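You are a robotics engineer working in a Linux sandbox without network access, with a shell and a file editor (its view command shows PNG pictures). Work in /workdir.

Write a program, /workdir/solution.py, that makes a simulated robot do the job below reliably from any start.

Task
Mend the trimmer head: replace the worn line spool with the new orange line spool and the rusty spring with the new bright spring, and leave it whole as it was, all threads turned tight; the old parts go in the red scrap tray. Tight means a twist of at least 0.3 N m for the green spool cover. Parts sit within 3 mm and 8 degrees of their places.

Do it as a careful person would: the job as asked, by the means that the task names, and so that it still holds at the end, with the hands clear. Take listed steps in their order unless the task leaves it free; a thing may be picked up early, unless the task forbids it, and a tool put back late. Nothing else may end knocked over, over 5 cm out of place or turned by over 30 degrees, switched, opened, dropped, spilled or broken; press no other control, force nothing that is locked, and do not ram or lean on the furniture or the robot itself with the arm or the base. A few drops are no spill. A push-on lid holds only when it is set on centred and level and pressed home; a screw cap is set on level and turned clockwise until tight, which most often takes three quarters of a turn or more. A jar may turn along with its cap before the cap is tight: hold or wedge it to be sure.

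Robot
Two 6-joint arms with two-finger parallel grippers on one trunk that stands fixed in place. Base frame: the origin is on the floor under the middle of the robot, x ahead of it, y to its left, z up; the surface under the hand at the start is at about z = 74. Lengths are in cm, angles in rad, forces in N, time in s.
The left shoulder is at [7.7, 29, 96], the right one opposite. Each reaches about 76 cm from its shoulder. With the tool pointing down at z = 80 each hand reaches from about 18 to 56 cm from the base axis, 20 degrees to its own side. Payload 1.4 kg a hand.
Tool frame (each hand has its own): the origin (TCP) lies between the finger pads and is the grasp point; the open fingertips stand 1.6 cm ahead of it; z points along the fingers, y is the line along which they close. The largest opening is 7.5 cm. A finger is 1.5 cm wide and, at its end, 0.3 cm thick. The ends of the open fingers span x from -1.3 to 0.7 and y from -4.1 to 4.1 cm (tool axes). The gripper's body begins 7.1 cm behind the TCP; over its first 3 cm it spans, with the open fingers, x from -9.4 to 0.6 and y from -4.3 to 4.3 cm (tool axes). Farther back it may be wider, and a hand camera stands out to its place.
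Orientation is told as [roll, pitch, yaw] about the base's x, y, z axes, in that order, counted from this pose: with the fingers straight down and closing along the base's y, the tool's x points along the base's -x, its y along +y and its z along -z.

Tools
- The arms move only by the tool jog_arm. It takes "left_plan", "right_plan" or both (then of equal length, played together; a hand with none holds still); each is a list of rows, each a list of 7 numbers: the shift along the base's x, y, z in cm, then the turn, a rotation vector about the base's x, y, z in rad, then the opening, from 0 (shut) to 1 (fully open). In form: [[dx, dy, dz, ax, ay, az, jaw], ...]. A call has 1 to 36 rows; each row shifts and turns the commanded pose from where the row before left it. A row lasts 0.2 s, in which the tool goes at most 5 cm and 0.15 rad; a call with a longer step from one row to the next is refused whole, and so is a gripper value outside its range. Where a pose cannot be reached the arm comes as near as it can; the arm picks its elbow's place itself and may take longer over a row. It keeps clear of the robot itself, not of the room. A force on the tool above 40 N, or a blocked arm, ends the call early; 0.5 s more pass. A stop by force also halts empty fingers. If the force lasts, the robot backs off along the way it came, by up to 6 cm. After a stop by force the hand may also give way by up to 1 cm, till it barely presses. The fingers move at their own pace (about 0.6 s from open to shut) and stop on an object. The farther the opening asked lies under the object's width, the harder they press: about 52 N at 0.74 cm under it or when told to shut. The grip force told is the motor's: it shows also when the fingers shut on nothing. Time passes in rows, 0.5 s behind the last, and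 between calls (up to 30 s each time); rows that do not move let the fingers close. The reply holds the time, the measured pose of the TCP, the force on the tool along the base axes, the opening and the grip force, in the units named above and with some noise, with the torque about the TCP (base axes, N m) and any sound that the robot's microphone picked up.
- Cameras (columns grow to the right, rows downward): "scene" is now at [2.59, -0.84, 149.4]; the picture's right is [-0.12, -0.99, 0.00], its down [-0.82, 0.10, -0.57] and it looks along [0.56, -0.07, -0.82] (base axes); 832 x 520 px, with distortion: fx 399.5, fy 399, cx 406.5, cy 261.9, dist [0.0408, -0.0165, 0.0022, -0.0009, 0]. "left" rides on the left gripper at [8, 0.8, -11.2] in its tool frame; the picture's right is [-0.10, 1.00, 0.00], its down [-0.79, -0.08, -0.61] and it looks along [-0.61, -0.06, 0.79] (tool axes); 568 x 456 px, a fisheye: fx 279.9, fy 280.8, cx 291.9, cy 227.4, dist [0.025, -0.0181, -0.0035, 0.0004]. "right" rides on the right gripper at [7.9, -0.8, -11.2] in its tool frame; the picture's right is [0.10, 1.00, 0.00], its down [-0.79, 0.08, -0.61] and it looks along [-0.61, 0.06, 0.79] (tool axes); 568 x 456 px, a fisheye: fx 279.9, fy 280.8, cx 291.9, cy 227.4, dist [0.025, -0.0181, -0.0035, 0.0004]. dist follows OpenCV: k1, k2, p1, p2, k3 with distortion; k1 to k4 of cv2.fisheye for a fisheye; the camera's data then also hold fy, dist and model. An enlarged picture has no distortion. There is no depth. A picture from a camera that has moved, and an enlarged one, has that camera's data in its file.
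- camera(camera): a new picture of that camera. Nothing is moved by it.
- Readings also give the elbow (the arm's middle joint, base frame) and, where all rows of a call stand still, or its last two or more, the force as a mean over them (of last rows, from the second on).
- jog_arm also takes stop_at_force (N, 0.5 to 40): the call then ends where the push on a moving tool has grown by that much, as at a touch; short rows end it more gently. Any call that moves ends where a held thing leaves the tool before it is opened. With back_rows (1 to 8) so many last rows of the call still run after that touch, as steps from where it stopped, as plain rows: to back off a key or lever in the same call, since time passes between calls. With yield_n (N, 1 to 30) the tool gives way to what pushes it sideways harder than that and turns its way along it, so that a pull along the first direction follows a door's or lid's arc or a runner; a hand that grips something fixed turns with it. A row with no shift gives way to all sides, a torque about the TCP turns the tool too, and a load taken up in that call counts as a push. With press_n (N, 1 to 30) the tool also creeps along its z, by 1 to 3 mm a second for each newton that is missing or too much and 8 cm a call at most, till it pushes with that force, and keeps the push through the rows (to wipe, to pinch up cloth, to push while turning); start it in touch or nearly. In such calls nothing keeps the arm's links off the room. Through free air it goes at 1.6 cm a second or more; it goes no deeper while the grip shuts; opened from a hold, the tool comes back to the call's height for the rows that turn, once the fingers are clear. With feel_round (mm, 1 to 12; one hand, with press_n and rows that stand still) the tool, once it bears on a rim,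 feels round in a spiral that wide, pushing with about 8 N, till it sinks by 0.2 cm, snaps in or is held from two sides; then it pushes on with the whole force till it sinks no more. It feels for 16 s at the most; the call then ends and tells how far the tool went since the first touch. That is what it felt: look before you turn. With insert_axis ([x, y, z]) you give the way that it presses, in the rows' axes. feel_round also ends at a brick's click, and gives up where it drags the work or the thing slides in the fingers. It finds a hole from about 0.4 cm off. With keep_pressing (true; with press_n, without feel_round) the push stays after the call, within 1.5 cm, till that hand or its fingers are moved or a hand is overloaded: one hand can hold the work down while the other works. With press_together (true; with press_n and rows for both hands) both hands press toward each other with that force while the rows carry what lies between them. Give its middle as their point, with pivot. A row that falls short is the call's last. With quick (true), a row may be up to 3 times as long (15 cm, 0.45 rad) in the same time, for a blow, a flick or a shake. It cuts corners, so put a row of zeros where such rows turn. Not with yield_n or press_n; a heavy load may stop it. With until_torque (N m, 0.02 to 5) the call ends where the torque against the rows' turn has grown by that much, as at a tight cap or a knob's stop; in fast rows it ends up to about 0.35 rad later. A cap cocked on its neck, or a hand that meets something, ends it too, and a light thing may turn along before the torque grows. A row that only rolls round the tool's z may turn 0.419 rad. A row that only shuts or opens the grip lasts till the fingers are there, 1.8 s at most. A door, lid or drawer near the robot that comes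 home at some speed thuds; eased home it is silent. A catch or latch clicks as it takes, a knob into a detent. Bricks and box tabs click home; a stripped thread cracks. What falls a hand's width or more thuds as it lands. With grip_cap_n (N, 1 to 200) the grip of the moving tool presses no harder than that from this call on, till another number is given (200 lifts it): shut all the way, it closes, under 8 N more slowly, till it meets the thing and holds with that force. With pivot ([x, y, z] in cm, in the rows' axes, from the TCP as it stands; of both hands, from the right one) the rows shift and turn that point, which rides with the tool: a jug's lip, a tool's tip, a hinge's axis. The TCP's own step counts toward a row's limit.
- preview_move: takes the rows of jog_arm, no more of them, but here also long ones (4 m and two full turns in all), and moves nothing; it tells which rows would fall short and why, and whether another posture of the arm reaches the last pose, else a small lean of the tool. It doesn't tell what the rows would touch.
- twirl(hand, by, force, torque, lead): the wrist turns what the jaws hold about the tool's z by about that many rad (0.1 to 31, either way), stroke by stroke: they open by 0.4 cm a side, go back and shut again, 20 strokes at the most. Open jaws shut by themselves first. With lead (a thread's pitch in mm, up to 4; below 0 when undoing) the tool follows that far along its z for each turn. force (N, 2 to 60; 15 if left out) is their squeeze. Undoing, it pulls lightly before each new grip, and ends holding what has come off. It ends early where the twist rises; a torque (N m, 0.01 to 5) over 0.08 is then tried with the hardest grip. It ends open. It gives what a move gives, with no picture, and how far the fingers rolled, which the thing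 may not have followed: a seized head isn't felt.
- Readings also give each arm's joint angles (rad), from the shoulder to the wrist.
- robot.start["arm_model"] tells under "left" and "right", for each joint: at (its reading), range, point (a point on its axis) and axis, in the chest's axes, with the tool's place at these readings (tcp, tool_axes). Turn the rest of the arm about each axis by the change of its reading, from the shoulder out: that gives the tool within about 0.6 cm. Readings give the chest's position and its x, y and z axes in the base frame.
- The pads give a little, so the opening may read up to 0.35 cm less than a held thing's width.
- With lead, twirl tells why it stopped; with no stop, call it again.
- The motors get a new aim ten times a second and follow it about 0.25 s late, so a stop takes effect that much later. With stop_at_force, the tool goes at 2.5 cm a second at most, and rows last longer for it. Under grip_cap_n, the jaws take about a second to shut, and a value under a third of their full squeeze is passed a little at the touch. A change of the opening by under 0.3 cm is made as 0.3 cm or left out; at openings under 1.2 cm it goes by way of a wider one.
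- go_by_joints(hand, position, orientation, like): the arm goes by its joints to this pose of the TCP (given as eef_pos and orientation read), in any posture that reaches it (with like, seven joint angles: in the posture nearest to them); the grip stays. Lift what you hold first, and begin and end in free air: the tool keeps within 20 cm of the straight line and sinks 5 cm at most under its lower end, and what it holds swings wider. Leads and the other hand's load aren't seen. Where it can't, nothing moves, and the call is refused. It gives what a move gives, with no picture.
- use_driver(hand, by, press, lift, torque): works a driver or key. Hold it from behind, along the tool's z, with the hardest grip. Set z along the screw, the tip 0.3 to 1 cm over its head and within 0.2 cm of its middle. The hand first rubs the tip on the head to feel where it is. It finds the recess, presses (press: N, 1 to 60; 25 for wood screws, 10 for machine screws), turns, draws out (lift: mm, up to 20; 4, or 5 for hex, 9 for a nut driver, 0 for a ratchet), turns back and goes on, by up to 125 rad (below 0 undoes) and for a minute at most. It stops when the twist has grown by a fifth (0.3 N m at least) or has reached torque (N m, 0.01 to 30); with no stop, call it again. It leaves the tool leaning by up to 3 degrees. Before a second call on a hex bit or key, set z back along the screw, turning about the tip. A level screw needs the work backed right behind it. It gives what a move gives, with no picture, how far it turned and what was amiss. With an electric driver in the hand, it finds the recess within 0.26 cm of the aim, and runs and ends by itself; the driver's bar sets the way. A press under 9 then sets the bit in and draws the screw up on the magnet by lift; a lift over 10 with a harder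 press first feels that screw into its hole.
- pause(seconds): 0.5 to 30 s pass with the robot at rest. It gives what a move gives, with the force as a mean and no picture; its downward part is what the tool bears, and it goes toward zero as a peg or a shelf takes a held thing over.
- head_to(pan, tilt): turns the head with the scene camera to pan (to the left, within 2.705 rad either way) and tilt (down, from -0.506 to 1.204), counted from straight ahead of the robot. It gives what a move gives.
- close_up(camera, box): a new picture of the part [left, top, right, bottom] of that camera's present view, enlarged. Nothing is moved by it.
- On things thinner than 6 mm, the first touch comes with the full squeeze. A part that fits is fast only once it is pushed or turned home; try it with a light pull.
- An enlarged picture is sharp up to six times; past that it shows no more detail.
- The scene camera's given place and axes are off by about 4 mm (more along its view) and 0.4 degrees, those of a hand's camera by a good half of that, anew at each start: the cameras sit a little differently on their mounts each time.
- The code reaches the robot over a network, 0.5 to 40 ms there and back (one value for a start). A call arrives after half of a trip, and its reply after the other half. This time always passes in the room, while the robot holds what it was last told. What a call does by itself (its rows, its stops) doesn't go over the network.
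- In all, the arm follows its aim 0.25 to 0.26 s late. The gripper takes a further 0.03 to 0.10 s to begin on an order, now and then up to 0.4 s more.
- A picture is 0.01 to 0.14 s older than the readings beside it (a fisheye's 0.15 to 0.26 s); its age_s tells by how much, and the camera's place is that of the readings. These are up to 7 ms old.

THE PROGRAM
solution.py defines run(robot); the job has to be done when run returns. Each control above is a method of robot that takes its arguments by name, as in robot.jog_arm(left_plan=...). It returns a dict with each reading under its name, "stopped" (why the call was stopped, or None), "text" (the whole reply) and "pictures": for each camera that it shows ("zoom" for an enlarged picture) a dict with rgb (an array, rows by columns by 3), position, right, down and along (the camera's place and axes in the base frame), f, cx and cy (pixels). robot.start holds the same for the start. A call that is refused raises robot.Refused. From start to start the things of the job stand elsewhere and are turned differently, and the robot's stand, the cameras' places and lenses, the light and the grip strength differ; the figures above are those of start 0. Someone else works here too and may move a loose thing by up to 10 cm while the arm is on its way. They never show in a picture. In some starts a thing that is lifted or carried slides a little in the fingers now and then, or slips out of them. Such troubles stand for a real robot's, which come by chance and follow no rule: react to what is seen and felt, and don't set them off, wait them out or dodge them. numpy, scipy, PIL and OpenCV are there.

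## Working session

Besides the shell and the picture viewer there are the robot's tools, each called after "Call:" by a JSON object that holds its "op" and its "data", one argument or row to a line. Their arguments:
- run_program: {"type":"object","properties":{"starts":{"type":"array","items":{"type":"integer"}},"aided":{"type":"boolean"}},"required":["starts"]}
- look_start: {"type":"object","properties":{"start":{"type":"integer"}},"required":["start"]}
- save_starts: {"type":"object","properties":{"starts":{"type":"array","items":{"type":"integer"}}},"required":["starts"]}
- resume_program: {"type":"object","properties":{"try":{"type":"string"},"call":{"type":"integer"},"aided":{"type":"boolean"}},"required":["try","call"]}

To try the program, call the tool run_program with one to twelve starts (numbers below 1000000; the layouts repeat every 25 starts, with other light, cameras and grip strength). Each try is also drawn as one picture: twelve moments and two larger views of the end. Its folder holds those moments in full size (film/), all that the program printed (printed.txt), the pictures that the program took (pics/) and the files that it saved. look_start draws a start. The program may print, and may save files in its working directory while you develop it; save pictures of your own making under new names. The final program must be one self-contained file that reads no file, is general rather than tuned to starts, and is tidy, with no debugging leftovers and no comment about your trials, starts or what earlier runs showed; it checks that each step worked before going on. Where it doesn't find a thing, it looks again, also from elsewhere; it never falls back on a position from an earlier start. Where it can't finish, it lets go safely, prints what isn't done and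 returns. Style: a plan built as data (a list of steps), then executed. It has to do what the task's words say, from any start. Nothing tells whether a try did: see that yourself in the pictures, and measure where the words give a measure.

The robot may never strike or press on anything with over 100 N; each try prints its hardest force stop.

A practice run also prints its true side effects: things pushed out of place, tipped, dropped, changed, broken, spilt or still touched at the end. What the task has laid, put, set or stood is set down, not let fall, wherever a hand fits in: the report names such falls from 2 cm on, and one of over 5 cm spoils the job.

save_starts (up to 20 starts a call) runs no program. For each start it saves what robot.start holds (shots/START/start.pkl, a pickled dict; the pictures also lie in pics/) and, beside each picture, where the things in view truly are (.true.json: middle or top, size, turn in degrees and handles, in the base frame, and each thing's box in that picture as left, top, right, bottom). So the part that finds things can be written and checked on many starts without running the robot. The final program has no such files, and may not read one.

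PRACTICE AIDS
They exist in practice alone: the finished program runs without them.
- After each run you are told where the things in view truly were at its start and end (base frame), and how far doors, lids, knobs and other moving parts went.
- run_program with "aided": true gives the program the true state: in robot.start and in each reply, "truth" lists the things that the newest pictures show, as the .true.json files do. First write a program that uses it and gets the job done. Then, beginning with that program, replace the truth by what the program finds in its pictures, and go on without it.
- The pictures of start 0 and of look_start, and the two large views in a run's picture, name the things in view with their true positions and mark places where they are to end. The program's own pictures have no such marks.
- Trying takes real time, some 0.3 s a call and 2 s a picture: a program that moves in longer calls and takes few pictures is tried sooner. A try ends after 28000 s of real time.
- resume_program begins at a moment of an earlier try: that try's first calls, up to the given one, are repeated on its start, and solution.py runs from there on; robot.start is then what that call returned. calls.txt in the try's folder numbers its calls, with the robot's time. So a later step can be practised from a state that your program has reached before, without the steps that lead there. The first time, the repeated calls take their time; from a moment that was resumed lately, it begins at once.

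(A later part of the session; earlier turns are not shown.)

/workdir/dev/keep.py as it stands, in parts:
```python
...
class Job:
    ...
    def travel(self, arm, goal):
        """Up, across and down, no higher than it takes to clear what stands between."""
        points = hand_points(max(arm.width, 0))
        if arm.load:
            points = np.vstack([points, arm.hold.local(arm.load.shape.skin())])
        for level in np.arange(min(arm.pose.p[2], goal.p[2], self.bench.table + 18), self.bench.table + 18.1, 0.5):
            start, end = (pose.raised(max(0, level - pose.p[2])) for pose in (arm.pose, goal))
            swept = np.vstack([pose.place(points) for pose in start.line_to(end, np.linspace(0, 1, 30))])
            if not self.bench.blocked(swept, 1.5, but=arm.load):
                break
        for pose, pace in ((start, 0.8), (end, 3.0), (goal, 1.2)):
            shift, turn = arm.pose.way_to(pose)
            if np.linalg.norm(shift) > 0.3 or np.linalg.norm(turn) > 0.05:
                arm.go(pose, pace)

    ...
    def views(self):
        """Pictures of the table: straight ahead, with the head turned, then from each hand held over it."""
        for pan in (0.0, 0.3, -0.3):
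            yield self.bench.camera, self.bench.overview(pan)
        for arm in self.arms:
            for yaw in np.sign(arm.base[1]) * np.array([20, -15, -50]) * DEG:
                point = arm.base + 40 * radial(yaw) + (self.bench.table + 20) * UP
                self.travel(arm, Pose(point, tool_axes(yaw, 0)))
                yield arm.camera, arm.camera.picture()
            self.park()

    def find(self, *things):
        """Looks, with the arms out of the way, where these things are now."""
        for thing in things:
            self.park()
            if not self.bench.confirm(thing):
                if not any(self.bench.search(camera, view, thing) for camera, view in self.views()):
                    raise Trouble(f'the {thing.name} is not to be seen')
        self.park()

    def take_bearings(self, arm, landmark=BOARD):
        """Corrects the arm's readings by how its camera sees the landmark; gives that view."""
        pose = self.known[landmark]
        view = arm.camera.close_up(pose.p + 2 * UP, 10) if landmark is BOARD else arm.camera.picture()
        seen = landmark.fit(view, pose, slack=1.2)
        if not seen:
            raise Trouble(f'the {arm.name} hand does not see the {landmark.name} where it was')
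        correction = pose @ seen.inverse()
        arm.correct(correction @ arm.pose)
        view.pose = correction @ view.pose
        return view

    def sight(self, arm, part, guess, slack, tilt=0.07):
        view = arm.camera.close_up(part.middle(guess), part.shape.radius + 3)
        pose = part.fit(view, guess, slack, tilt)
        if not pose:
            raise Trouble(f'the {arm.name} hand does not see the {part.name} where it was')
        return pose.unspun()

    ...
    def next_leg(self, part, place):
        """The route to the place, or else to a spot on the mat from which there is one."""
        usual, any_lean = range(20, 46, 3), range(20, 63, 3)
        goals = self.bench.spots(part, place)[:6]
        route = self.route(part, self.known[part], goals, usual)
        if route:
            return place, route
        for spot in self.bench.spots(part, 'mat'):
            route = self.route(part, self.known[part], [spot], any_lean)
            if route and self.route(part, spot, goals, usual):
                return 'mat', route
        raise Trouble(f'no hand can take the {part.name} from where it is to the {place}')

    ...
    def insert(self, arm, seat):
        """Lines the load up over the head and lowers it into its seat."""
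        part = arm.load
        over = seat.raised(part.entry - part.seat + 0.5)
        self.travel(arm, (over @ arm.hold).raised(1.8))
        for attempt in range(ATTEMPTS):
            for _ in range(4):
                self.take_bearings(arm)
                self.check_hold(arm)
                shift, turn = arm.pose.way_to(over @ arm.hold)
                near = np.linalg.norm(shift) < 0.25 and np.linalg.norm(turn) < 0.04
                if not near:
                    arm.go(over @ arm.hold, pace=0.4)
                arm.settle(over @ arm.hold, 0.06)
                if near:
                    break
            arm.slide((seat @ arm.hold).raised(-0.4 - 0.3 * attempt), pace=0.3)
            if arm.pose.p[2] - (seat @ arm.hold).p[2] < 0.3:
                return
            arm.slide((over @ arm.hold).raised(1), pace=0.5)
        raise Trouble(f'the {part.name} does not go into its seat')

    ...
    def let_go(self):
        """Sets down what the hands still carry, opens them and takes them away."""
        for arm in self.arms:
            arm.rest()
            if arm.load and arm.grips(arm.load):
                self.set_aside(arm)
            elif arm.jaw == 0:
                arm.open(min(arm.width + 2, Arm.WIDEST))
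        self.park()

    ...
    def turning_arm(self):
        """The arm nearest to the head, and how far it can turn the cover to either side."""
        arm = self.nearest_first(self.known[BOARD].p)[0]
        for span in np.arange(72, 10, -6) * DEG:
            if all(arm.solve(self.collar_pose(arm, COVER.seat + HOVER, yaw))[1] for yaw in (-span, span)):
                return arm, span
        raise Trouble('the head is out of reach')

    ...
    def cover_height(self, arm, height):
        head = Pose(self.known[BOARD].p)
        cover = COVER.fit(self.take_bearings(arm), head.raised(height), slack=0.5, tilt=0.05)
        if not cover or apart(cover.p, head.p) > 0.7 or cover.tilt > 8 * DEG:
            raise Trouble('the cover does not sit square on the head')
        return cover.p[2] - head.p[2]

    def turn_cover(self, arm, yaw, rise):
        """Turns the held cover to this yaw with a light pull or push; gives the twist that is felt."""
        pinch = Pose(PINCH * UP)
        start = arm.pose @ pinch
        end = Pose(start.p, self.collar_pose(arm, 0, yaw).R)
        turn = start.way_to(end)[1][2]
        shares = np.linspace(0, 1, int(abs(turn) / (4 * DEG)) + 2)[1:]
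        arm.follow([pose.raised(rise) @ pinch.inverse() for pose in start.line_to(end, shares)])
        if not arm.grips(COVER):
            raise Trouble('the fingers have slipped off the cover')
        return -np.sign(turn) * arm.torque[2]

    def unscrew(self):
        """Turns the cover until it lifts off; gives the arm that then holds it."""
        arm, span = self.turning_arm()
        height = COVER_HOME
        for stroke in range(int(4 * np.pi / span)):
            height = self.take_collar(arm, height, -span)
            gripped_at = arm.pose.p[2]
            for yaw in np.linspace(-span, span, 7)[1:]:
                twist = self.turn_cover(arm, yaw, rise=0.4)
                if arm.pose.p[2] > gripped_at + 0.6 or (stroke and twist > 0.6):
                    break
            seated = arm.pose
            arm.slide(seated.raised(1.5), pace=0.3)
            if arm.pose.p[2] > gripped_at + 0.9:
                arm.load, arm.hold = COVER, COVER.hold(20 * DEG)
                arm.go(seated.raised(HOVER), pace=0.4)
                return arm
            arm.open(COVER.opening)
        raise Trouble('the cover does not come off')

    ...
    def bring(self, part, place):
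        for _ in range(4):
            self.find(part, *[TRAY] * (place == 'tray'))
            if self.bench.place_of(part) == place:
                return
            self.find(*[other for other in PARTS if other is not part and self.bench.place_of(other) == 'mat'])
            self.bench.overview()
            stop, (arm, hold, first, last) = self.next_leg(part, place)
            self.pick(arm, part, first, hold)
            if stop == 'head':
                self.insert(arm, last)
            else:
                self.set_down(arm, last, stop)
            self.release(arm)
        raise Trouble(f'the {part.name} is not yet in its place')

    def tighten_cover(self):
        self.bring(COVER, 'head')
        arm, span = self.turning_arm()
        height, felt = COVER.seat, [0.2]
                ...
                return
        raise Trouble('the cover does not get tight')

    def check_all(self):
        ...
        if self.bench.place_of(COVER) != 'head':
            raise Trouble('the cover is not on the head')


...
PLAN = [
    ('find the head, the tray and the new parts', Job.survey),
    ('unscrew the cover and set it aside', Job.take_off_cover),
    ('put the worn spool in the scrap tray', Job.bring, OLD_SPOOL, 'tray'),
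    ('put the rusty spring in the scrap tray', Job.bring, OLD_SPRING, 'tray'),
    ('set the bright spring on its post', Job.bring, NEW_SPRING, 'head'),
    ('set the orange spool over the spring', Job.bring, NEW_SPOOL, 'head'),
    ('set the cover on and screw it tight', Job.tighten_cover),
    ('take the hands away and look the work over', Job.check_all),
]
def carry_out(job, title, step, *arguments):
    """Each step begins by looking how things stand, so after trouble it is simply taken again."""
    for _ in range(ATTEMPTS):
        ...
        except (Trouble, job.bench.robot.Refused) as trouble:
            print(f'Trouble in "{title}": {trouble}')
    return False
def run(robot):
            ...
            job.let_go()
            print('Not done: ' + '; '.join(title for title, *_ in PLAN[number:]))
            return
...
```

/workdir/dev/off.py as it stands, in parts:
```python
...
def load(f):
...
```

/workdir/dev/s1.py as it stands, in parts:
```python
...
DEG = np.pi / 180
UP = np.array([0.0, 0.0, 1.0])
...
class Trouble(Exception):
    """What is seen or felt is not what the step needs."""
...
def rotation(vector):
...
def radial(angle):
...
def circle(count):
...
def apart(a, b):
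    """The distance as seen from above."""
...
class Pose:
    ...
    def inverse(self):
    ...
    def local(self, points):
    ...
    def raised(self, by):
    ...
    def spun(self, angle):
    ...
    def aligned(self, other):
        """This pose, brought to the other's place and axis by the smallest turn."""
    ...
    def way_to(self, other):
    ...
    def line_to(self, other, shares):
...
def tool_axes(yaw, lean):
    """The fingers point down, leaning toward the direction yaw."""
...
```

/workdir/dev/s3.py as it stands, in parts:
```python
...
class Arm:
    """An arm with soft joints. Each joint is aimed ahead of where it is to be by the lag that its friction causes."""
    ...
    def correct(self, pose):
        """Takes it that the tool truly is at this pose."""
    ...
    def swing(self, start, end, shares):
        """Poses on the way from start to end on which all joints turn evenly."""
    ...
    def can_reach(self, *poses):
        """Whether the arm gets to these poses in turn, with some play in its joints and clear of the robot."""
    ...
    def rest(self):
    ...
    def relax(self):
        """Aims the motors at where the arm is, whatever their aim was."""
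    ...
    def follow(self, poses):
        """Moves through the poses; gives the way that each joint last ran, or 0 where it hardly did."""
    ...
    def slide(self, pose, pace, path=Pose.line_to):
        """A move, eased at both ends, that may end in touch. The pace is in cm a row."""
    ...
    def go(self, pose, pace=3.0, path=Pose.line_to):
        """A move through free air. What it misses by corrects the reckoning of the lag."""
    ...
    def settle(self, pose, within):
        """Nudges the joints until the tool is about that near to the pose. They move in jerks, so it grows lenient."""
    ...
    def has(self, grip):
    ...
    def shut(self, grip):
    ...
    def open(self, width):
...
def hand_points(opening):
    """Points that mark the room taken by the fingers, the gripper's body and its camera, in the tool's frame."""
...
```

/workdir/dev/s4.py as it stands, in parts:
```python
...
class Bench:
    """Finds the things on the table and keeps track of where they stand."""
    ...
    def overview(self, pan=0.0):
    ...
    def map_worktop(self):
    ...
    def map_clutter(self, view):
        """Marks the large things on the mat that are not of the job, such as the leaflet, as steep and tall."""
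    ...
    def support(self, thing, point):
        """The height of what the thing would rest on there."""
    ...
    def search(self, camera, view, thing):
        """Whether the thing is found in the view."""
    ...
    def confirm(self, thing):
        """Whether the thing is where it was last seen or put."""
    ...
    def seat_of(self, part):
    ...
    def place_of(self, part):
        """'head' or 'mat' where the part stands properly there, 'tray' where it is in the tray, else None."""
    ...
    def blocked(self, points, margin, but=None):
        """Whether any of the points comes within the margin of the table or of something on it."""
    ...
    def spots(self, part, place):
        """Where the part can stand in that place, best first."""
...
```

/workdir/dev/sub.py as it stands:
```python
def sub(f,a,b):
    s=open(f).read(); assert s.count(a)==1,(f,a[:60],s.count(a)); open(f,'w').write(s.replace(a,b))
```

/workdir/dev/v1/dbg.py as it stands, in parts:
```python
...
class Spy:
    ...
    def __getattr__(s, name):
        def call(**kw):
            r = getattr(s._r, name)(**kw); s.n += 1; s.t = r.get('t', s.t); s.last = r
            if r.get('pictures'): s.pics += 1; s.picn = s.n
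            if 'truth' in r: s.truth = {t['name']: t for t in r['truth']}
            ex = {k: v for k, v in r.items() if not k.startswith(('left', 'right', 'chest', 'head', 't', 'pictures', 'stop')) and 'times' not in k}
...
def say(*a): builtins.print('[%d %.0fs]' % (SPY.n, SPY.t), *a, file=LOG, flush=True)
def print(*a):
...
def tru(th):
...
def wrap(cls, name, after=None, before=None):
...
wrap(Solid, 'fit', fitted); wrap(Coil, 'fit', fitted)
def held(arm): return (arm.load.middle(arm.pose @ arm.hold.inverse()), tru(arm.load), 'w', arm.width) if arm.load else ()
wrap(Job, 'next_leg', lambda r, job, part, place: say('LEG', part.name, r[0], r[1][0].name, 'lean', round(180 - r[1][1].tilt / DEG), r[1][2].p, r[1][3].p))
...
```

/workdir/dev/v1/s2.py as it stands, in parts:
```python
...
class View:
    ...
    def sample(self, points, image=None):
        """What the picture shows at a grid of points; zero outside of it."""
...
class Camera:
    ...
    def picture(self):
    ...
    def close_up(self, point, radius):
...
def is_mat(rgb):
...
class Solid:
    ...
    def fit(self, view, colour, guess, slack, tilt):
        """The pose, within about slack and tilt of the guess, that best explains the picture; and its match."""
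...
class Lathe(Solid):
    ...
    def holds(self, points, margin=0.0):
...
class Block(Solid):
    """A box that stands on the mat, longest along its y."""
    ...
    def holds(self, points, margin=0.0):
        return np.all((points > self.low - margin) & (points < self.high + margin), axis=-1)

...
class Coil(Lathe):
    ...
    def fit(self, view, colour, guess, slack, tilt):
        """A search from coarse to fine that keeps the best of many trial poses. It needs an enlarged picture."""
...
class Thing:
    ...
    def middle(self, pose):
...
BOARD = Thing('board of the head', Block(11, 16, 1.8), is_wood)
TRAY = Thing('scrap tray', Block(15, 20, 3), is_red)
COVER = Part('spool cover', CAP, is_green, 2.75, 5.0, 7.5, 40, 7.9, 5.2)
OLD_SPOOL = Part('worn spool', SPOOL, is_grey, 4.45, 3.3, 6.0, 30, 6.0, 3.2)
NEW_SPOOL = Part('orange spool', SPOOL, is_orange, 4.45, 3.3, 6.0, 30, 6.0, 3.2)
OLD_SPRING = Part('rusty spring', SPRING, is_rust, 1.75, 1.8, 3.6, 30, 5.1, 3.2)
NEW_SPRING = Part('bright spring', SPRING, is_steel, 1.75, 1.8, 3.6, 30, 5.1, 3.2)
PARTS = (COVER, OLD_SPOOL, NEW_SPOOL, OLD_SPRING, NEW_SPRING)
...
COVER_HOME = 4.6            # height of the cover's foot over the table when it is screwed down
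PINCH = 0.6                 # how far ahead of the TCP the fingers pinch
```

```bash
cd /workdir/dev && cat > s5.py <<'E'
# ---------------------------------------------------------------- handling

HOVER = 4.5             # height over a grasp from which the hand looks
ATTEMPTS = 6
TIGHT = 0.45            # N m beyond the twist of free running, which leaves room for the reading's error
COLLAR = COVER.grip(23)
BENEATH = {NEW_SPOOL: NEW_SPRING, COVER: NEW_SPOOL}


@dataclass(frozen=True)
class Route:
    """One carry. The part's poses at its two ends are spun to suit the arm."""

    arm: Arm
    grip: Grip
    first: Pose
    last: Pose


class Job:
    def __init__(self, robot):
        self.bench = Bench(robot)
        self.known = self.bench.known
        self.arms = [Arm(robot, 'left'), Arm(robot, 'right')]

    # ------------------------------------------------------------ getting about

    def travel(self, arm, goal, lowest=0):
        """Up, across and down, no higher than it takes to clear what stands between."""
        points, part = hand_points(max(arm.width, 0)), arm.load and arm.load.part
        if part:
            points = np.vstack([points, arm.load.tool.local(part.shape.skin)])
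        floor, ceiling = self.bench.table + lowest, self.bench.table + 18
        for level in np.arange(np.clip(min(arm.pose.p[2], goal.p[2]), floor, ceiling), ceiling + 0.1, 0.5):
            start, end = (pose.raised(max(0, level - pose.p[2])) for pose in (arm.pose, goal))
            swept = np.vstack([pose.place(points) for pose in arm.swing(start, end, np.linspace(0, 1, 40))])
            if not self.bench.blocked(swept, 1.5, but=part):
                break
        for pose, pace, path in ((start, 0.8, Pose.line_to), (end, 3.0, arm.swing), (goal, 1.2, Pose.line_to)):
            shift, turn = arm.pose.way_to(pose)
            if np.linalg.norm(shift) > 0.4 or np.linalg.norm(turn) > 0.05:
                arm.go(pose, pace, path)

    def park(self):
        for arm in self.arms:
            if np.linalg.norm(arm.pose.p - arm.parking.p) > 2:
                self.travel(arm, arm.parking, lowest=11)

    def nearest_first(self, point):
        return sorted(self.arms, key=lambda arm: apart(point, arm.base))

    # ------------------------------------------------------------ looking

    def views(self):
        """Pictures of the table: straight ahead, with the head turned, then from each hand held over it."""
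        for pan in (0.0, 0.3, -0.3):
            yield self.bench.camera, self.bench.overview(pan)
        for arm in self.arms:
            for yaw in np.sign(arm.base[1]) * np.array([20, -15, -50]) * DEG:
                point = arm.base + 40 * radial(yaw) + (self.bench.table + 20) * UP
                self.travel(arm, Pose(point, tool_axes(yaw, 0)))
                yield arm.camera, arm.camera.picture()
            self.park()

    def find(self, *things):
        """Looks, with the arms out of the way, where these things are now."""
        for thing in things:
            self.park()
            if not self.bench.confirm(thing):
                if not any(self.bench.search(camera, view, thing) for camera, view in self.views()):
                    raise Trouble(f'the {thing.name} is not to be seen')
        self.park()

    def seen_frame(self, arm, view, landmark):
        """What carries poses near the landmark from where they are known to where the hand sees them."""
        seen = landmark.fit(view, self.known[landmark], slack=1.2)
        if not seen:
            raise Trouble(f'the {arm.name} hand does not see the {landmark.name} where it was')
        return seen @ self.known[landmark].inverse()

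    def take_bearings(self, arm):
        """Corrects the arm's readings by how its camera sees the board; gives that view."""
        view = arm.camera.close_up(self.known[BOARD].p + 2 * UP, 10)
        correction = self.seen_frame(arm, view, BOARD).inverse()
        arm.correct(correction @ arm.pose)
        view.pose = correction @ view.pose
        return view

    def sight(self, arm, part, guess, slack, tilt=0.1):
        """The guess, moved to where the hand's camera shows the part."""
        view = arm.camera.close_up(part.middle(guess), part.shape.radius + 2.5 + slack)
        for shift in (np.zeros(3), *1.5 * slack * circle(6)):
            seen = part.fit(view, Pose(guess.p + shift, guess.R), slack, tilt)
            if seen:
                return guess.aligned(seen)
        raise Trouble(f'the {arm.name} hand does not see the {part.name} where it was')

    def feel_load(self, arm):
        if not arm.has(arm.load):
            raise Trouble(f'the {arm.load.part.name} has slipped from the grip')

    def check_load(self, arm):
        """Sees how the load sits between the fingers, which let it slide and tip in one plane."""
        self.feel_load(arm)
        meant = arm.load.tool.inverse()
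        seen = self.sight(arm, arm.load.part, arm.pose @ meant, slack=0.5)
        seen = arm.pose.inverse() @ seen
        tipped = rotation(meant.way_to(seen)[1] * [0, 1, 0])
        arm.load = replace(arm.load, tool=Pose(seen.p, tipped @ meant.R).inverse())

    # ------------------------------------------------------------ choosing how to hold

    def stance(self, arm, grip, pose, tip=0, tight=False):
        """The pose, spun (and tipped by so many degrees) so that the arm can hold the part there; or None."""
        bearing = arm.chain.bearing(pose.p)
        easy = tool_axes(bearing, 20 * DEG)
        pose = Pose().spun(np.arctan2(pose.R[1, 2], pose.R[0, 2]) if pose.tilt > DEG else bearing).aligned(pose)
        tipped = grip.part.resting(np.zeros(3), rotation([0, tip * DEG, 0]))
        options = sorted((pose.spun(k * 15 * DEG) @ tipped for k in range(24)),
                         key=lambda option: -np.sum((option @ grip.tool).R * easy))
        for spare, margin in ((0, 0.1), (0, -0.15), (0, -0.4)) if tight else ((2, 0.3), (0, 0.3)):
            points = hand_points(grip.opening + spare)
            for option in options[:15]:
                tool = option @ grip.tool
                if not self.bench.blocked(tool.place(points), margin - 0.05 * np.minimum(points[:, 2], 0), grip.part):
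                    if arm.can_reach(tool.raised(HOVER), tool):
                        return option
        return None

    def route(self, grips, pose, goals, tips=(0,), tight=False):
        """A way to take the part from the pose to one of the goals in one of the grips, or None."""
        begun = []
        for grip, arm, side in product(grips, self.nearest_first(self.known[BOARD].p), grips[0].part.alike(pose)):
            grip = grip.narrowed() if tight else grip
            first = self.stance(arm, grip, side, tight=tight)
            if first:
                begun.append((arm, grip, first))
                for goal in goals:
                    last = self.stance(arm, grip, goal, tips[0])
                    if last:
                        return Route(arm, grip, first, last)
        for tip, (arm, grip, first), goal in product(tips[1:], begun, goals):
            last = self.stance(arm, grip, goal, tip)
            if last:
                return Route(arm, grip, first, last)
        return None

    def choices(self, part, place):
        """Where a carry toward the place may end, with its grips, goals and tips; the most direct first."""
        def laid(spots):
            return [part.resting(spot.p, rotation(np.pi / 2 * radial(heading * DEG)))
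                    for spot in spots[:3] for heading in (-90, -45, -135, 0, 180)]

        tilt, goals = self.known[part].tilt, self.bench.spots(part, place)[:6]
        usual = [part.grip(lean) for lean in range(20, 46, 3)]
        other = part.grips_when_fallen() if tilt > DEG else [part.grip(lean) for lean in (*range(20, 63, 3), 10, 0, -10)]
        yield place, usual, goals, [0]
        if place == 'tray' and tilt > 45 * DEG:
            yield place, other, laid(goals), [0]
        stops = list(islice((spot for spot in self.bench.spots(part, 'mat') if self.route(usual, spot, goals)), 5))
        yield 'mat', other, stops, [0, 10, -10, 20, -20] if tilt > DEG else [0]
        if tilt > DEG:
            yield 'mat', other, laid(stops), [0]

    def next_leg(self, part, place):
        for tight in (False, True):
            for stop, grips, goals, tips in self.choices(part, place):
                route = self.route(grips, self.known[part], goals, tips, tight)
                if route:
                    return stop, route
        raise Trouble(f'no hand can take the {part.name} from where it is to the {place}')

    # ------------------------------------------------------------ taking up and setting down

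    def pick(self, arm, grip, pose):
        seated = self.bench.place_of(grip.part) == 'head'
        arm.open(grip.opening)
        self.travel(arm, (pose @ grip.tool).raised(HOVER))
        for slack, height in ((1.0, 2.2), (0.4, 0)):
            if apart(pose.p, self.known[BOARD].p) < 6:
                self.take_bearings(arm)
            if not seated:
                pose = self.sight(arm, grip.part, pose, slack)
            if apart(arm.pose.p, (pose @ grip.tool).p) > 0.4 + 0.2 * height:
                arm.go((pose @ grip.tool).raised(height + 2), pace=0.7)
            arm.go((pose @ grip.tool).raised(height), pace=0.6)
        arm.settle(pose @ grip.tool, 0.1)
        arm.shut(grip)
        arm.load = grip
        arm.go(arm.pose.raised(3), pace=0.35)

    def release(self, arm, spot):
        self.feel_load(arm)
        self.known[arm.load.part] = spot
        arm.open(arm.load.opening)
        arm.go(arm.pose.raised(HOVER), pace=0.8)

    def insert(self, arm, seat):
        """Lines the load up over the head and lowers it into its seat."""
        part = arm.load.part
        over = seat.raised(part.entry - part.seat + 0.5)
        self.travel(arm, (over @ arm.load.tool).raised(1.8))
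        for attempt in range(ATTEMPTS):
            for _ in range(4):
                self.take_bearings(arm)
                self.check_load(arm)
                shift, turn = arm.pose.way_to(over @ arm.load.tool)
                near = np.linalg.norm(shift * [1, 1, 0.5]) < 0.25 and np.linalg.norm(turn) < 0.04
                if not near:
                    arm.go(over @ arm.load.tool, pace=0.4)
                arm.settle(over @ arm.load.tool, 0.07)
                if near:
                    break
            arm.slide((seat @ arm.load.tool).raised(-0.4 - 0.3 * attempt), pace=0.3)
            if arm.pose.p[2] - (seat @ arm.load.tool).p[2] < 0.3:
                return self.release(arm, seat)
            arm.slide((over @ arm.load.tool).raised(1), pace=0.5)
        raise Trouble(f'the {part.name} does not go into its seat')

    def set_down(self, arm, spot, place):
        """Looks at the spot once more, and lowers the load until it is borne."""
        self.travel(arm, (spot @ arm.load.tool).raised(HOVER))
        self.check_load(arm)
        view, tool = arm.camera.picture(), spot @ arm.load.tool
        if place == 'tray':
            tool = self.seen_frame(arm, view, TRAY) @ tool
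        elif not self.is_bare(view, arm, spot):
            self.bench.bare &= apart(self.bench.cells, spot.p) > 3
            raise Trouble(f'something is in the way of the {arm.load.part.name}')
        arm.go(tool.raised(1.2), pace=1.0)
        arm.settle(tool.raised(1.2), 0.2)
        self.lower(arm, tool, 3)
        self.release(arm, spot)

    @staticmethod
    def is_bare(view, arm, spot):
        shape = arm.load.part.shape
        points = np.vstack([spot.p + r * circle(int(8 * r)) for r in np.arange(0.5, shape.radius + 1.5, 0.7)])
        rays = arm.pose.local(points[:, None] + (view.pose.p - points)[:, None] * np.linspace(0, 1, 40)[:, None])
        fingers = Block(2, arm.width + 2, 1.6, floor=-8)
        hidden = (shape.holds(arm.load.tool.place(rays), 0.5) | fingers.holds(rays, 0.7)).any(axis=1)
        colours = view.sample(points[None], cv2.GaussianBlur(view.rgb, (0, 0), 2))[0]
        return np.sum((is_mat(colours) < 0.3) & colours.any(axis=1) & ~hidden) < 6

    @staticmethod
    def lower(arm, tool, deepest):
        """Lowers the tool to this pose and on, until what it holds stops it."""
        for depth in np.arange(0.6, deepest, 0.7):
            arm.slide(tool.raised(-depth), pace=0.3)
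            if arm.pose.p[2] > tool.p[2] - depth + 0.45:
                return
        raise Trouble(f'the {arm.load.part.name} meets nothing to stand on')

    def set_aside(self, arm):
        part = arm.load.part
        for spot in self.bench.spots(part, 'mat'):
            last = self.stance(arm, arm.load, spot)
            if last:
                return self.set_down(arm, last, 'mat')
        self.put_straight_down(arm)

    def beneath_hand(self, arm):
        point = arm.pose.p * [1, 1, 0]
        return Pose(point).raised(self.bench.support(arm.load.part, point))

    def put_straight_down(self, arm):
        self.lower(arm, arm.pose, arm.pose.p[2] - self.bench.table + 1)
        self.release(arm, self.beneath_hand(arm))

    def let_go(self, put_down=set_aside):
        """Sets down what the hands still carry, opens them and takes them away."""
        for arm in self.arms:
            arm.rest()
            arm.relax()
            if arm.load and arm.has(arm.load):
                put_down(self, arm)
            elif arm.jaw == 0:
                if arm.load:
                    self.known[arm.load.part] = self.beneath_hand(arm)
                arm.open(max(arm.width, 0) + 2)
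        self.park()

    # ------------------------------------------------------------ turning the cover

    def collar_pose(self, arm, height, yaw):
        head = self.known[BOARD].p
        return Pose(head).raised(height).spun(arm.chain.bearing(head) + yaw) @ COLLAR.tool

    def reach_over_cover(self):
        """Brings the nearer hand over the head; gives its arm, and how far it can turn to either side."""
        arm = self.nearest_first(self.known[BOARD].p)[0]
        arm.open(COLLAR.opening)
        self.travel(arm, self.collar_pose(arm, COVER.seat + HOVER, 0))
        self.take_bearings(arm)
        arm.go(self.collar_pose(arm, COVER.seat + 2.5, 0), pace=1.0)
        for span in np.arange(72, 10, -6) * DEG:
            ends = [self.collar_pose(arm, COVER.seat, yaw) for yaw in (-span, span)]
            if all(arm.can_reach(end.raised(HOVER), end) and
                   not self.bench.blocked(end.place(hand_points(COLLAR.opening)), 0.5, COVER) for end in ends):
                return arm, span
        raise Trouble('the head is out of reach')

    def take_collar(self, arm, height, yaw):
        """Goes round above the cover with open fingers and grips it; gives the height at which it is seen."""
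        arm.go(self.collar_pose(arm, height + 2, yaw))
        height = self.cover_height(arm, height)
        if apart(arm.pose.p, self.collar_pose(arm, height, yaw).p) > 0.6:
            arm.go(self.collar_pose(arm, height + 2, yaw), pace=0.7)
        arm.go(self.collar_pose(arm, height, yaw), pace=0.7)
        arm.settle(self.collar_pose(arm, height, yaw), 0.12)
        arm.shut(COLLAR)
        return height

    @staticmethod
    def leave_collar(arm):
        arm.open(COLLAR.opening)
        arm.go(arm.pose.raised(2), pace=0.8)

    def cover_height(self, arm, height):
        head = Pose(self.known[BOARD].p)
        cover = COVER.fit(self.take_bearings(arm), head.raised(height), slack=0.5, tilt=0.05)
        if not cover or apart(cover.p, head.p) > 0.7 or cover.tilt > 8 * DEG:
            raise Trouble('the cover does not sit square on the head')
        return cover.p[2] - head.p[2]

    def turn_cover(self, arm, yaw, rise):
        """Turns the held cover to this yaw with a light pull or push; gives the twist that is felt."""
        pinch = Pose(PINCH * UP)
        start = arm.pose @ pinch
        end = Pose(start.p, self.collar_pose(arm, 0, yaw).R)
        turn = start.way_to(end)[1][2]
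        shares = np.linspace(0, 1, int(abs(turn) / (4 * DEG)) + 2)[1:]
        arm.follow([pose.raised(rise) @ pinch.inverse() for pose in start.line_to(end, shares)])
        if not arm.has(COLLAR):
            raise Trouble('the fingers have slipped off the cover')
        return -np.sign(turn) * arm.torque[2]

    def unscrew(self):
        """Turns the cover, stroke by stroke, until it lifts off, and sets it aside."""
        self.park()
        self.bench.overview()
        arm, span = self.reach_over_cover()
        height = COVER_HOME
        for stroke in range(int(4 * np.pi / span)):
            height = self.take_collar(arm, height, -span)
            gripped_at = arm.pose.p[2]
            for yaw in np.linspace(-span, span, 7)[1:]:
                twist = self.turn_cover(arm, yaw, rise=0.4)
                if arm.pose.p[2] > gripped_at + 0.6 or (stroke and twist > 0.6):
                    break
            turned = arm.pose
            arm.slide(turned.raised(1.5), pace=0.3)
            if arm.pose.p[2] > gripped_at + 0.9:
                arm.load = COLLAR
                arm.go(turned.raised(gripped_at + HOVER - turned.p[2]), pace=0.4)
                return self.set_aside(arm)
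            self.leave_collar(arm)
        raise Trouble('the cover does not come off')

    # ------------------------------------------------------------ the steps

    def survey(self):
        view = self.bench.overview()
        self.bench.map_worktop()
        self.find(BOARD)
        self.bench.map_clutter(view)
        self.find(TRAY, COVER, NEW_SPOOL, NEW_SPRING)
        for part in (OLD_SPOOL, OLD_SPRING):
            self.known[part] = self.bench.seat_of(part)

    def take_off_cover(self):
        self.find(COVER)
        if self.bench.place_of(COVER) == 'head':
            self.unscrew()
        self.bring(COVER, 'mat')

    def bring(self, part, place):
        """Carries the part, by way of the mat where need be, until it is seen in the place."""
        for _ in range(ATTEMPTS):
            self.find(*[TRAY] * (place == 'tray'), part)
            if self.bench.place_of(part) == place:
                return
            if place == 'head' and part in BENEATH and self.bench.place_of(part) == 'mat':
                self.bring(BENEATH[part], place)
            self.find(*[other for other in PARTS if other is not part and self.bench.place_of(other) == 'mat'])
            self.bench.overview()
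            stop, route = self.next_leg(part, place)
            self.pick(route.arm, route.grip, route.first)
            if stop == 'head':
                self.insert(route.arm, route.last)
            else:
                self.set_down(route.arm, route.last, stop)
        raise Trouble(f'the {part.name} is not yet in its place')

    def screw_cover_on(self):
        self.bring(COVER, 'head')
        arm, span = self.reach_over_cover()
        height, felt = COVER.seat, [0.2]
        for _ in range(int(4 * np.pi / span)):
            height = self.take_collar(arm, height, span)
            yaw, gain = span, 0
            while yaw > -span + DEG and gain < TIGHT:
                yaw = max(-span, yaw - (12 if gain < 0.1 else 4) * DEG)
                felt.append(self.turn_cover(arm, yaw, rise=-0.3))
                gain = felt[-1] - np.clip(np.median(felt), 0.1, 0.3)
            self.leave_collar(arm)
            if gain >= TIGHT:
                if self.cover_height(arm, height) < COVER_HOME + 0.25:
                    return
                self.unscrew()
                raise Trouble('the cover bound before it was home')
        raise Trouble('the cover does not get tight')

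    def check_all(self):
        for part, place in ((OLD_SPOOL, 'tray'), (OLD_SPRING, 'tray')):
            self.bring(part, place)
        self.find(COVER)
        if self.bench.place_of(COVER) != 'head':
            raise Trouble('the cover is not on the head')


# ---------------------------------------------------------------- the plan

PLAN = [
    ('find the head, the tray and the new parts', Job.survey),
    ('unscrew the cover and set it aside', Job.take_off_cover),
    ('put the worn spool in the scrap tray', Job.bring, OLD_SPOOL, 'tray'),
    ('put the rusty spring in the scrap tray', Job.bring, OLD_SPRING, 'tray'),
    ('set the bright spring on its post', Job.bring, NEW_SPRING, 'head'),
    ('set the orange spool over the spring', Job.bring, NEW_SPOOL, 'head'),
    ('set the cover on and screw it tight', Job.screw_cover_on),
    ('take the hands away and look the work over', Job.check_all),
]


def carry_out(job, title, step, *arguments):
    """Each step begins by looking how things stand, so after trouble it is simply taken again."""
    for _ in range(ATTEMPTS):
        try:
            job.let_go()
            step(job, *arguments)
            return True
        except (Trouble, job.bench.robot.Refused) as trouble:
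            print(f'Trouble in "{title}": {trouble}')
    return False


def run(robot):
    job = Job(robot)
    for number, entry in enumerate(PLAN):
        if not carry_out(job, *entry):
            for put_down in (Job.set_aside, Job.put_straight_down):
                with suppress(Trouble, robot.Refused):
                    job.let_go(put_down)
            print('Not done: ' + '; '.join(title for title, *_ in PLAN[number:]))
            return
        print('Done: ' + entry[0])
E
python3 - <<'E'
from sub import sub
sub('s2.py',"        return np.all((points > self.low - margin) & (points < self.high + margin), axis=-1)","        return np.maximum(self.low - points, points - self.high).max(axis=-1) < margin")
s=open('dbg.py').read()
a=s.index('def held(arm)'); b=s.index('TW = []')
s=s[:a]+'''def held(arm): return (arm.load.part.middle(arm.pose @ arm.load.tool.inverse()), tru(arm.load.part), 'w', arm.width) if arm.load else ()
def lean(R): return round(np.degrees(np.arctan2(R[0, 2], -R[2, 2])), 1) if abs(R[2, 1]) < 0.7 else 'ends'
wrap(Job, 'next_leg', lambda r, job, part, place: say('LEG', part.name, r[0], r[1].arm.name, 'lean', lean(r[1].grip.tool.R), 'open', r[1].grip.opening, r[1].first.p, round(r[1].first.tilt / DEG), r[1].last.p, round(r[1].last.tilt / DEG), 'z', (r[1].first @ r[1].grip.tool).R[:, 2], (r[1].last @ r[1].grip.tool).R[:, 2]))
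wrap(Job, 'check_load', lambda r, job, arm: say('  hold', arm.load.tool.p, 'lean', lean(arm.load.tool.R), arm.width))
wrap(Arm, 'shut', lambda r, arm, grip: say('  grip', arm.pose.p, arm.width, tru(grip.part)))
wrap(Job, 'release', None, lambda job, arm, spot: say('  release', *held(arm)))
wrap(Job, 'reach_over_cover', lambda r, job: say('  span', r[1] / DEG))
wrap(Bench, 'record', lambda r, b, view, thing, pose: say('  SEEN', thing.name, thing.middle(b.known[thing]), round(b.known[thing].tilt / DEG), tru(thing)))
wrap(Arm, 'slide', lambda r, arm, pose, pace, *a: pace <= 0.3 and say('  slid, short by', arm.pose.p - pose.p, *held(arm)), lambda arm, pose, pace, *a: pace <= 0.3 and arm.load and say('  slide from', *held(arm)))
'''+s[b:]
s=s.replace("            r = getattr(s._r, name)(**kw); s.n += 1;","            r = getattr(s._r, name)(**kw)\n            if name == 'preview_move': return r\n            s.n += 1;")
open('dbg.py','w').write(s)
E
cat > t9.py <<'E'
exec(open('off.py').read())
class Fake:
    def __init__(s,d): s.d=d; s.start=pickle.load(open('/workdir/shots/%s/start.pkl'%d.split('start')[1],'rb')); s.n=0
    def head_to(s,**k): pass
    def preview_move(s,**k): s.n+=1; return {'text':''}
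    def pause(s,**k): return s.start
    def camera(s,camera): return {'pictures':{'scene':load(s.d+'/full.pkl')[1]['pic']}}
def setup(d):
    job=Job(Fake(d)); b=job.bench; v=b.overview(); b.map_worktop()
    T={t['name']:np.array(t.get('centre',[0,0,0])) for t in load(d+'/full.pkl')[1]['truth']}
    B=T['green spool cover']*[1,1,0]+[0,0,74]
    truth={BOARD:B+[0,0,.9],TRAY:B+[3.5,-38,1.5],COVER:T['green spool cover'],NEW_SPOOL:T['orange line spool'],NEW_SPRING:T['bright spring']}
    for th,c in truth.items():
        b.known[th]=Pose(c-th.shape.height/2*UP)
        if th is BOARD: b.map_clutter(v)
    for p in (OLD_SPOOL,OLD_SPRING): b.known[p]=b.seat_of(p)
    return job
def lean(R): return '%d'%round(np.degrees(np.arctan2(R[0, 2], -R[2, 2]))) if abs(R[2, 1]) < 0.7 else 'E'
def plan(job,part,place):
    o=[];b=job.bench
    for k in range(4):
        try: stop,r=job.next_leg(part,place)
        except Trouble as e: o.append('FAIL'); b.known[part]=b.spots(part,place)[0]; break
        o.append(r.arm.name[0]+lean(r.grip.tool.R)+('T' if r.grip.opening<r.grip.width+1.1 else '')+('@%d,%d'%tuple(r.last.p[:2]) if stop!='head' else '')+('/%d'%round(r.last.tilt/DEG) if r.last.tilt>.01 else ''))
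        b.known[part]=r.last if r.last.tilt>1 else Pose([*r.last.p[:2],b.support(part,r.last.p)])
        if stop==place and (r.last.tilt<1 or place=='tray'): break
    return '>'.join(o)
if __name__=='__main__' and sys.argv[0]=='t9.py':
  for d in sorted(glob.glob('/workdir/runs/01[89]_*')):
    job=setup(d); t=time.time()
    print(d[-7:],*[plan(job,*x) for x in((COVER,'mat'),(OLD_SPOOL,'tray'),(OLD_SPRING,'tray'),(NEW_SPRING,'head'),(NEW_SPOOL,'head'),(COVER,'head'))],'%.0fs'%(time.time()-t),job.bench.robot.n,flush=True)
E
timeout 500 python3 t9.py
```

```text
_start0 l20@34,3 r23@53,-32 r23@55,-40 l20 l26 l20 6s 16
_start1 l20@34,3 r23@53,-32 r23@55,-40 l20 l20 l20 5s 16
start10 l20@34,3 r23@53,-32 r23@55,-40 l20 l20 l20 5s 16
start11 l20@34,3 r23@53,-32 r23@55,-40 l20 l20 l20 5s 16
_start2 l20@34,3 r23@53,-32 r23@55,-40 l20 l20 l20 5s 16
_start3 l20@34,3 r23@53,-32 r23@55,-40 l20 l20 l20 5s 16
_start4 l20@34,6 r38@53,-22 r38@55,-30 l20 l20 l20 19s 26
_start5 l20@34,3 r23@53,-32 r23@55,-40 l23 l20 l20 6s 16
_start6 r20@34,-6 r20@53,-42 r20@55,-50 l29 l29 r20 3s 18
_start7 l20@34,3 r23@53,-32 r23@55,-40 l20 l20 l20 5s 16
_start8 l20@34,3 r23@53,-32 r23@55,-40 l20 l47@37,18>l20 l20 13s 28
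_start9 l20@34,6 r38@53,-22 r38@55,-30 l20 l20 l20 19s 26
start12 l20@34,3 r23@53,-32 r23@55,-40 l20 l20 l20 5s 16
start13 r20@34,-12 r20@53,-47 r20@55,-55 r20 l35 r20 2s 15
start14 r20@37,-12 r20@53,-52 r20@52,-60 r20 r29 r20 2s 15
start15 l20@37,9 r38@53,-22 r38@55,-30 l20 l29 l20 21s 26
start16 l20@34,3 r23@53,-32 r23@55,-40 l20 l20 l20 5s 16
start17 l20@37,9 r38@53,-22 r38@55,-30 l20 l20 l20 19s 26
start18 l20@37,9 r38@53,-22 r38@55,-30 l20 l20 l20 18s 26
start19 r20@37,-6 r20@53,-42 r20@55,-50 l29 l29 r20 3s 18
start20 r20@34,-9 r20@53,-47 r20@55,-55 r20 r23 r20 1s 13
start22 l20@34,6 r38@53,-22 r38@55,-30 l20 l32 l20 19s 26
start23 r20@34,-6 r20@53,-42 r20@55,-50 l29 l29 r20 2s 18
start24 r20@37,-6 r20@53,-42 r20@55,-50 r20 l29 r20 2s 15
```

```bash
cd /workdir/dev && ls -la && cat md.sh mk.sh && wc -l s1.py s2.py s3.py s4.py s5.py dbg.py
```

```text
total 328
drwxr-xr-x 3 agent agent  4096 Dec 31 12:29 .
drwxr-xr-x 7 agent agent  4096 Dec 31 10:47 ..
-rw-r--r-- 1 agent agent   571 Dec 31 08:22 an2.py
-rw-r--r-- 1 agent agent  4273 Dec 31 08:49 arm.py
-rw-r--r-- 1 agent agent  2975 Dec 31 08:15 base.py
-rw-r--r-- 1 agent agent  5653 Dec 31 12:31 dbg.py
-rw-r--r-- 1 agent agent  1855 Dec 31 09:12 dv.py
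-rw-r--r-- 1 agent agent  1010 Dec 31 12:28 e1.py
-rw-r--r-- 1 agent agent   881 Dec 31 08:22 e2.py
-rw-r--r-- 1 agent agent  1008 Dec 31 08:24 e3.py
-rw-r--r-- 1 agent agent   412 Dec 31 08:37 e4.py
-rw-r--r-- 1 agent agent  1511 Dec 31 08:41 e5.py
-rw-r--r-- 1 agent agent  1553 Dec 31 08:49 e6.py
-rw-r--r-- 1 agent agent  1713 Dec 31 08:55 e7.py
-rw-r--r-- 1 agent agent  1617 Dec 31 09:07 e8.py
-rw-r--r-- 1 agent agent   677 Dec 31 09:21 e9.py
-rw-r--r-- 1 agent agent  3664 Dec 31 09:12 helix.py
-rw-r--r-- 1 agent agent 63486 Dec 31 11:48 keep.py
-rw-r--r-- 1 agent agent  1734 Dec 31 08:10 kin.py
-rwxr-xr-x 1 agent agent    45 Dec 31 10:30 md.sh
-rwxr-xr-x 1 agent agent    55 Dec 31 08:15 mk.sh
-rw-r--r-- 1 agent agent  1494 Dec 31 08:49 model.py
-rw-r--r-- 1 agent agent   576 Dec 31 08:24 mont.py
-rw-r--r-- 1 agent agent   480 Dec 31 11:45 mv.py
-rw-r--r-- 1 agent agent  1094 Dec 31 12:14 off.py
-rw-r--r-- 1 agent agent   778 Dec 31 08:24 plot.py
-rw-r--r-- 1 agent agent   692 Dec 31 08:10 reach.py
-rw-r--r-- 1 agent agent  2947 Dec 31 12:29 s1.py
-rw-r--r-- 1 agent agent 20616 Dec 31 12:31 s2.py
-rw-r--r-- 1 agent agent 10336 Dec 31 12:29 s3.py
-rw-r--r-- 1 agent agent 10428 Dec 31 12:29 s4.py
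-rw-r--r-- 1 agent agent 21287 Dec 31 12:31 s5.py
-rw-r--r-- 1 agent agent   116 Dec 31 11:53 sub.py
-rw-r--r-- 1 agent agent  1532 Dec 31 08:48 t1.py
-rw-r--r-- 1 agent agent   385 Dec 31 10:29 t10.py
-rw-r--r-- 1 agent agent  1064 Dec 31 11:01 t11.py
-rw-r--r-- 1 agent agent   295 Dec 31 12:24 t12.py
-rw-r--r-- 1 agent agent   821 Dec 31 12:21 t13.py
-rw-r--r-- 1 agent agent   744 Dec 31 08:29 t2.py
-rw-r--r-- 1 agent agent   606 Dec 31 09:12 t3.py
-rw-r--r-- 1 agent agent  1436 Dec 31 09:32 t4.py
-rw-r--r-- 1 agent agent  1006 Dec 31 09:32 t5.py
-rw-r--r-- 1 agent agent  1767 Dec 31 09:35 t6.py
-rw-r--r-- 1 agent agent  1375 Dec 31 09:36 t7.py
-rw-r--r-- 1 agent agent  1369 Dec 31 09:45 t8.py
-rw-r--r-- 1 agent agent  1983 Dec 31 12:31 t9.py
drwxr-xr-x 2 agent agent  4096 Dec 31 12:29 v1
-rw-r--r-- 1 agent agent  8903 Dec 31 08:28 vis.py
-rw-r--r-- 1 agent agent  2937 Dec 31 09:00 x.py
./mk.sh s1.py s2.py s3.py s4.py s5.py dbg.py
#!/bin/bash
cd /workdir/dev; cat "$@" > ../solution.py
   98 s1.py
  427 s2.py
  205 s3.py
  209 s4.py
  457 s5.py
   79 dbg.py
 1475 total
```

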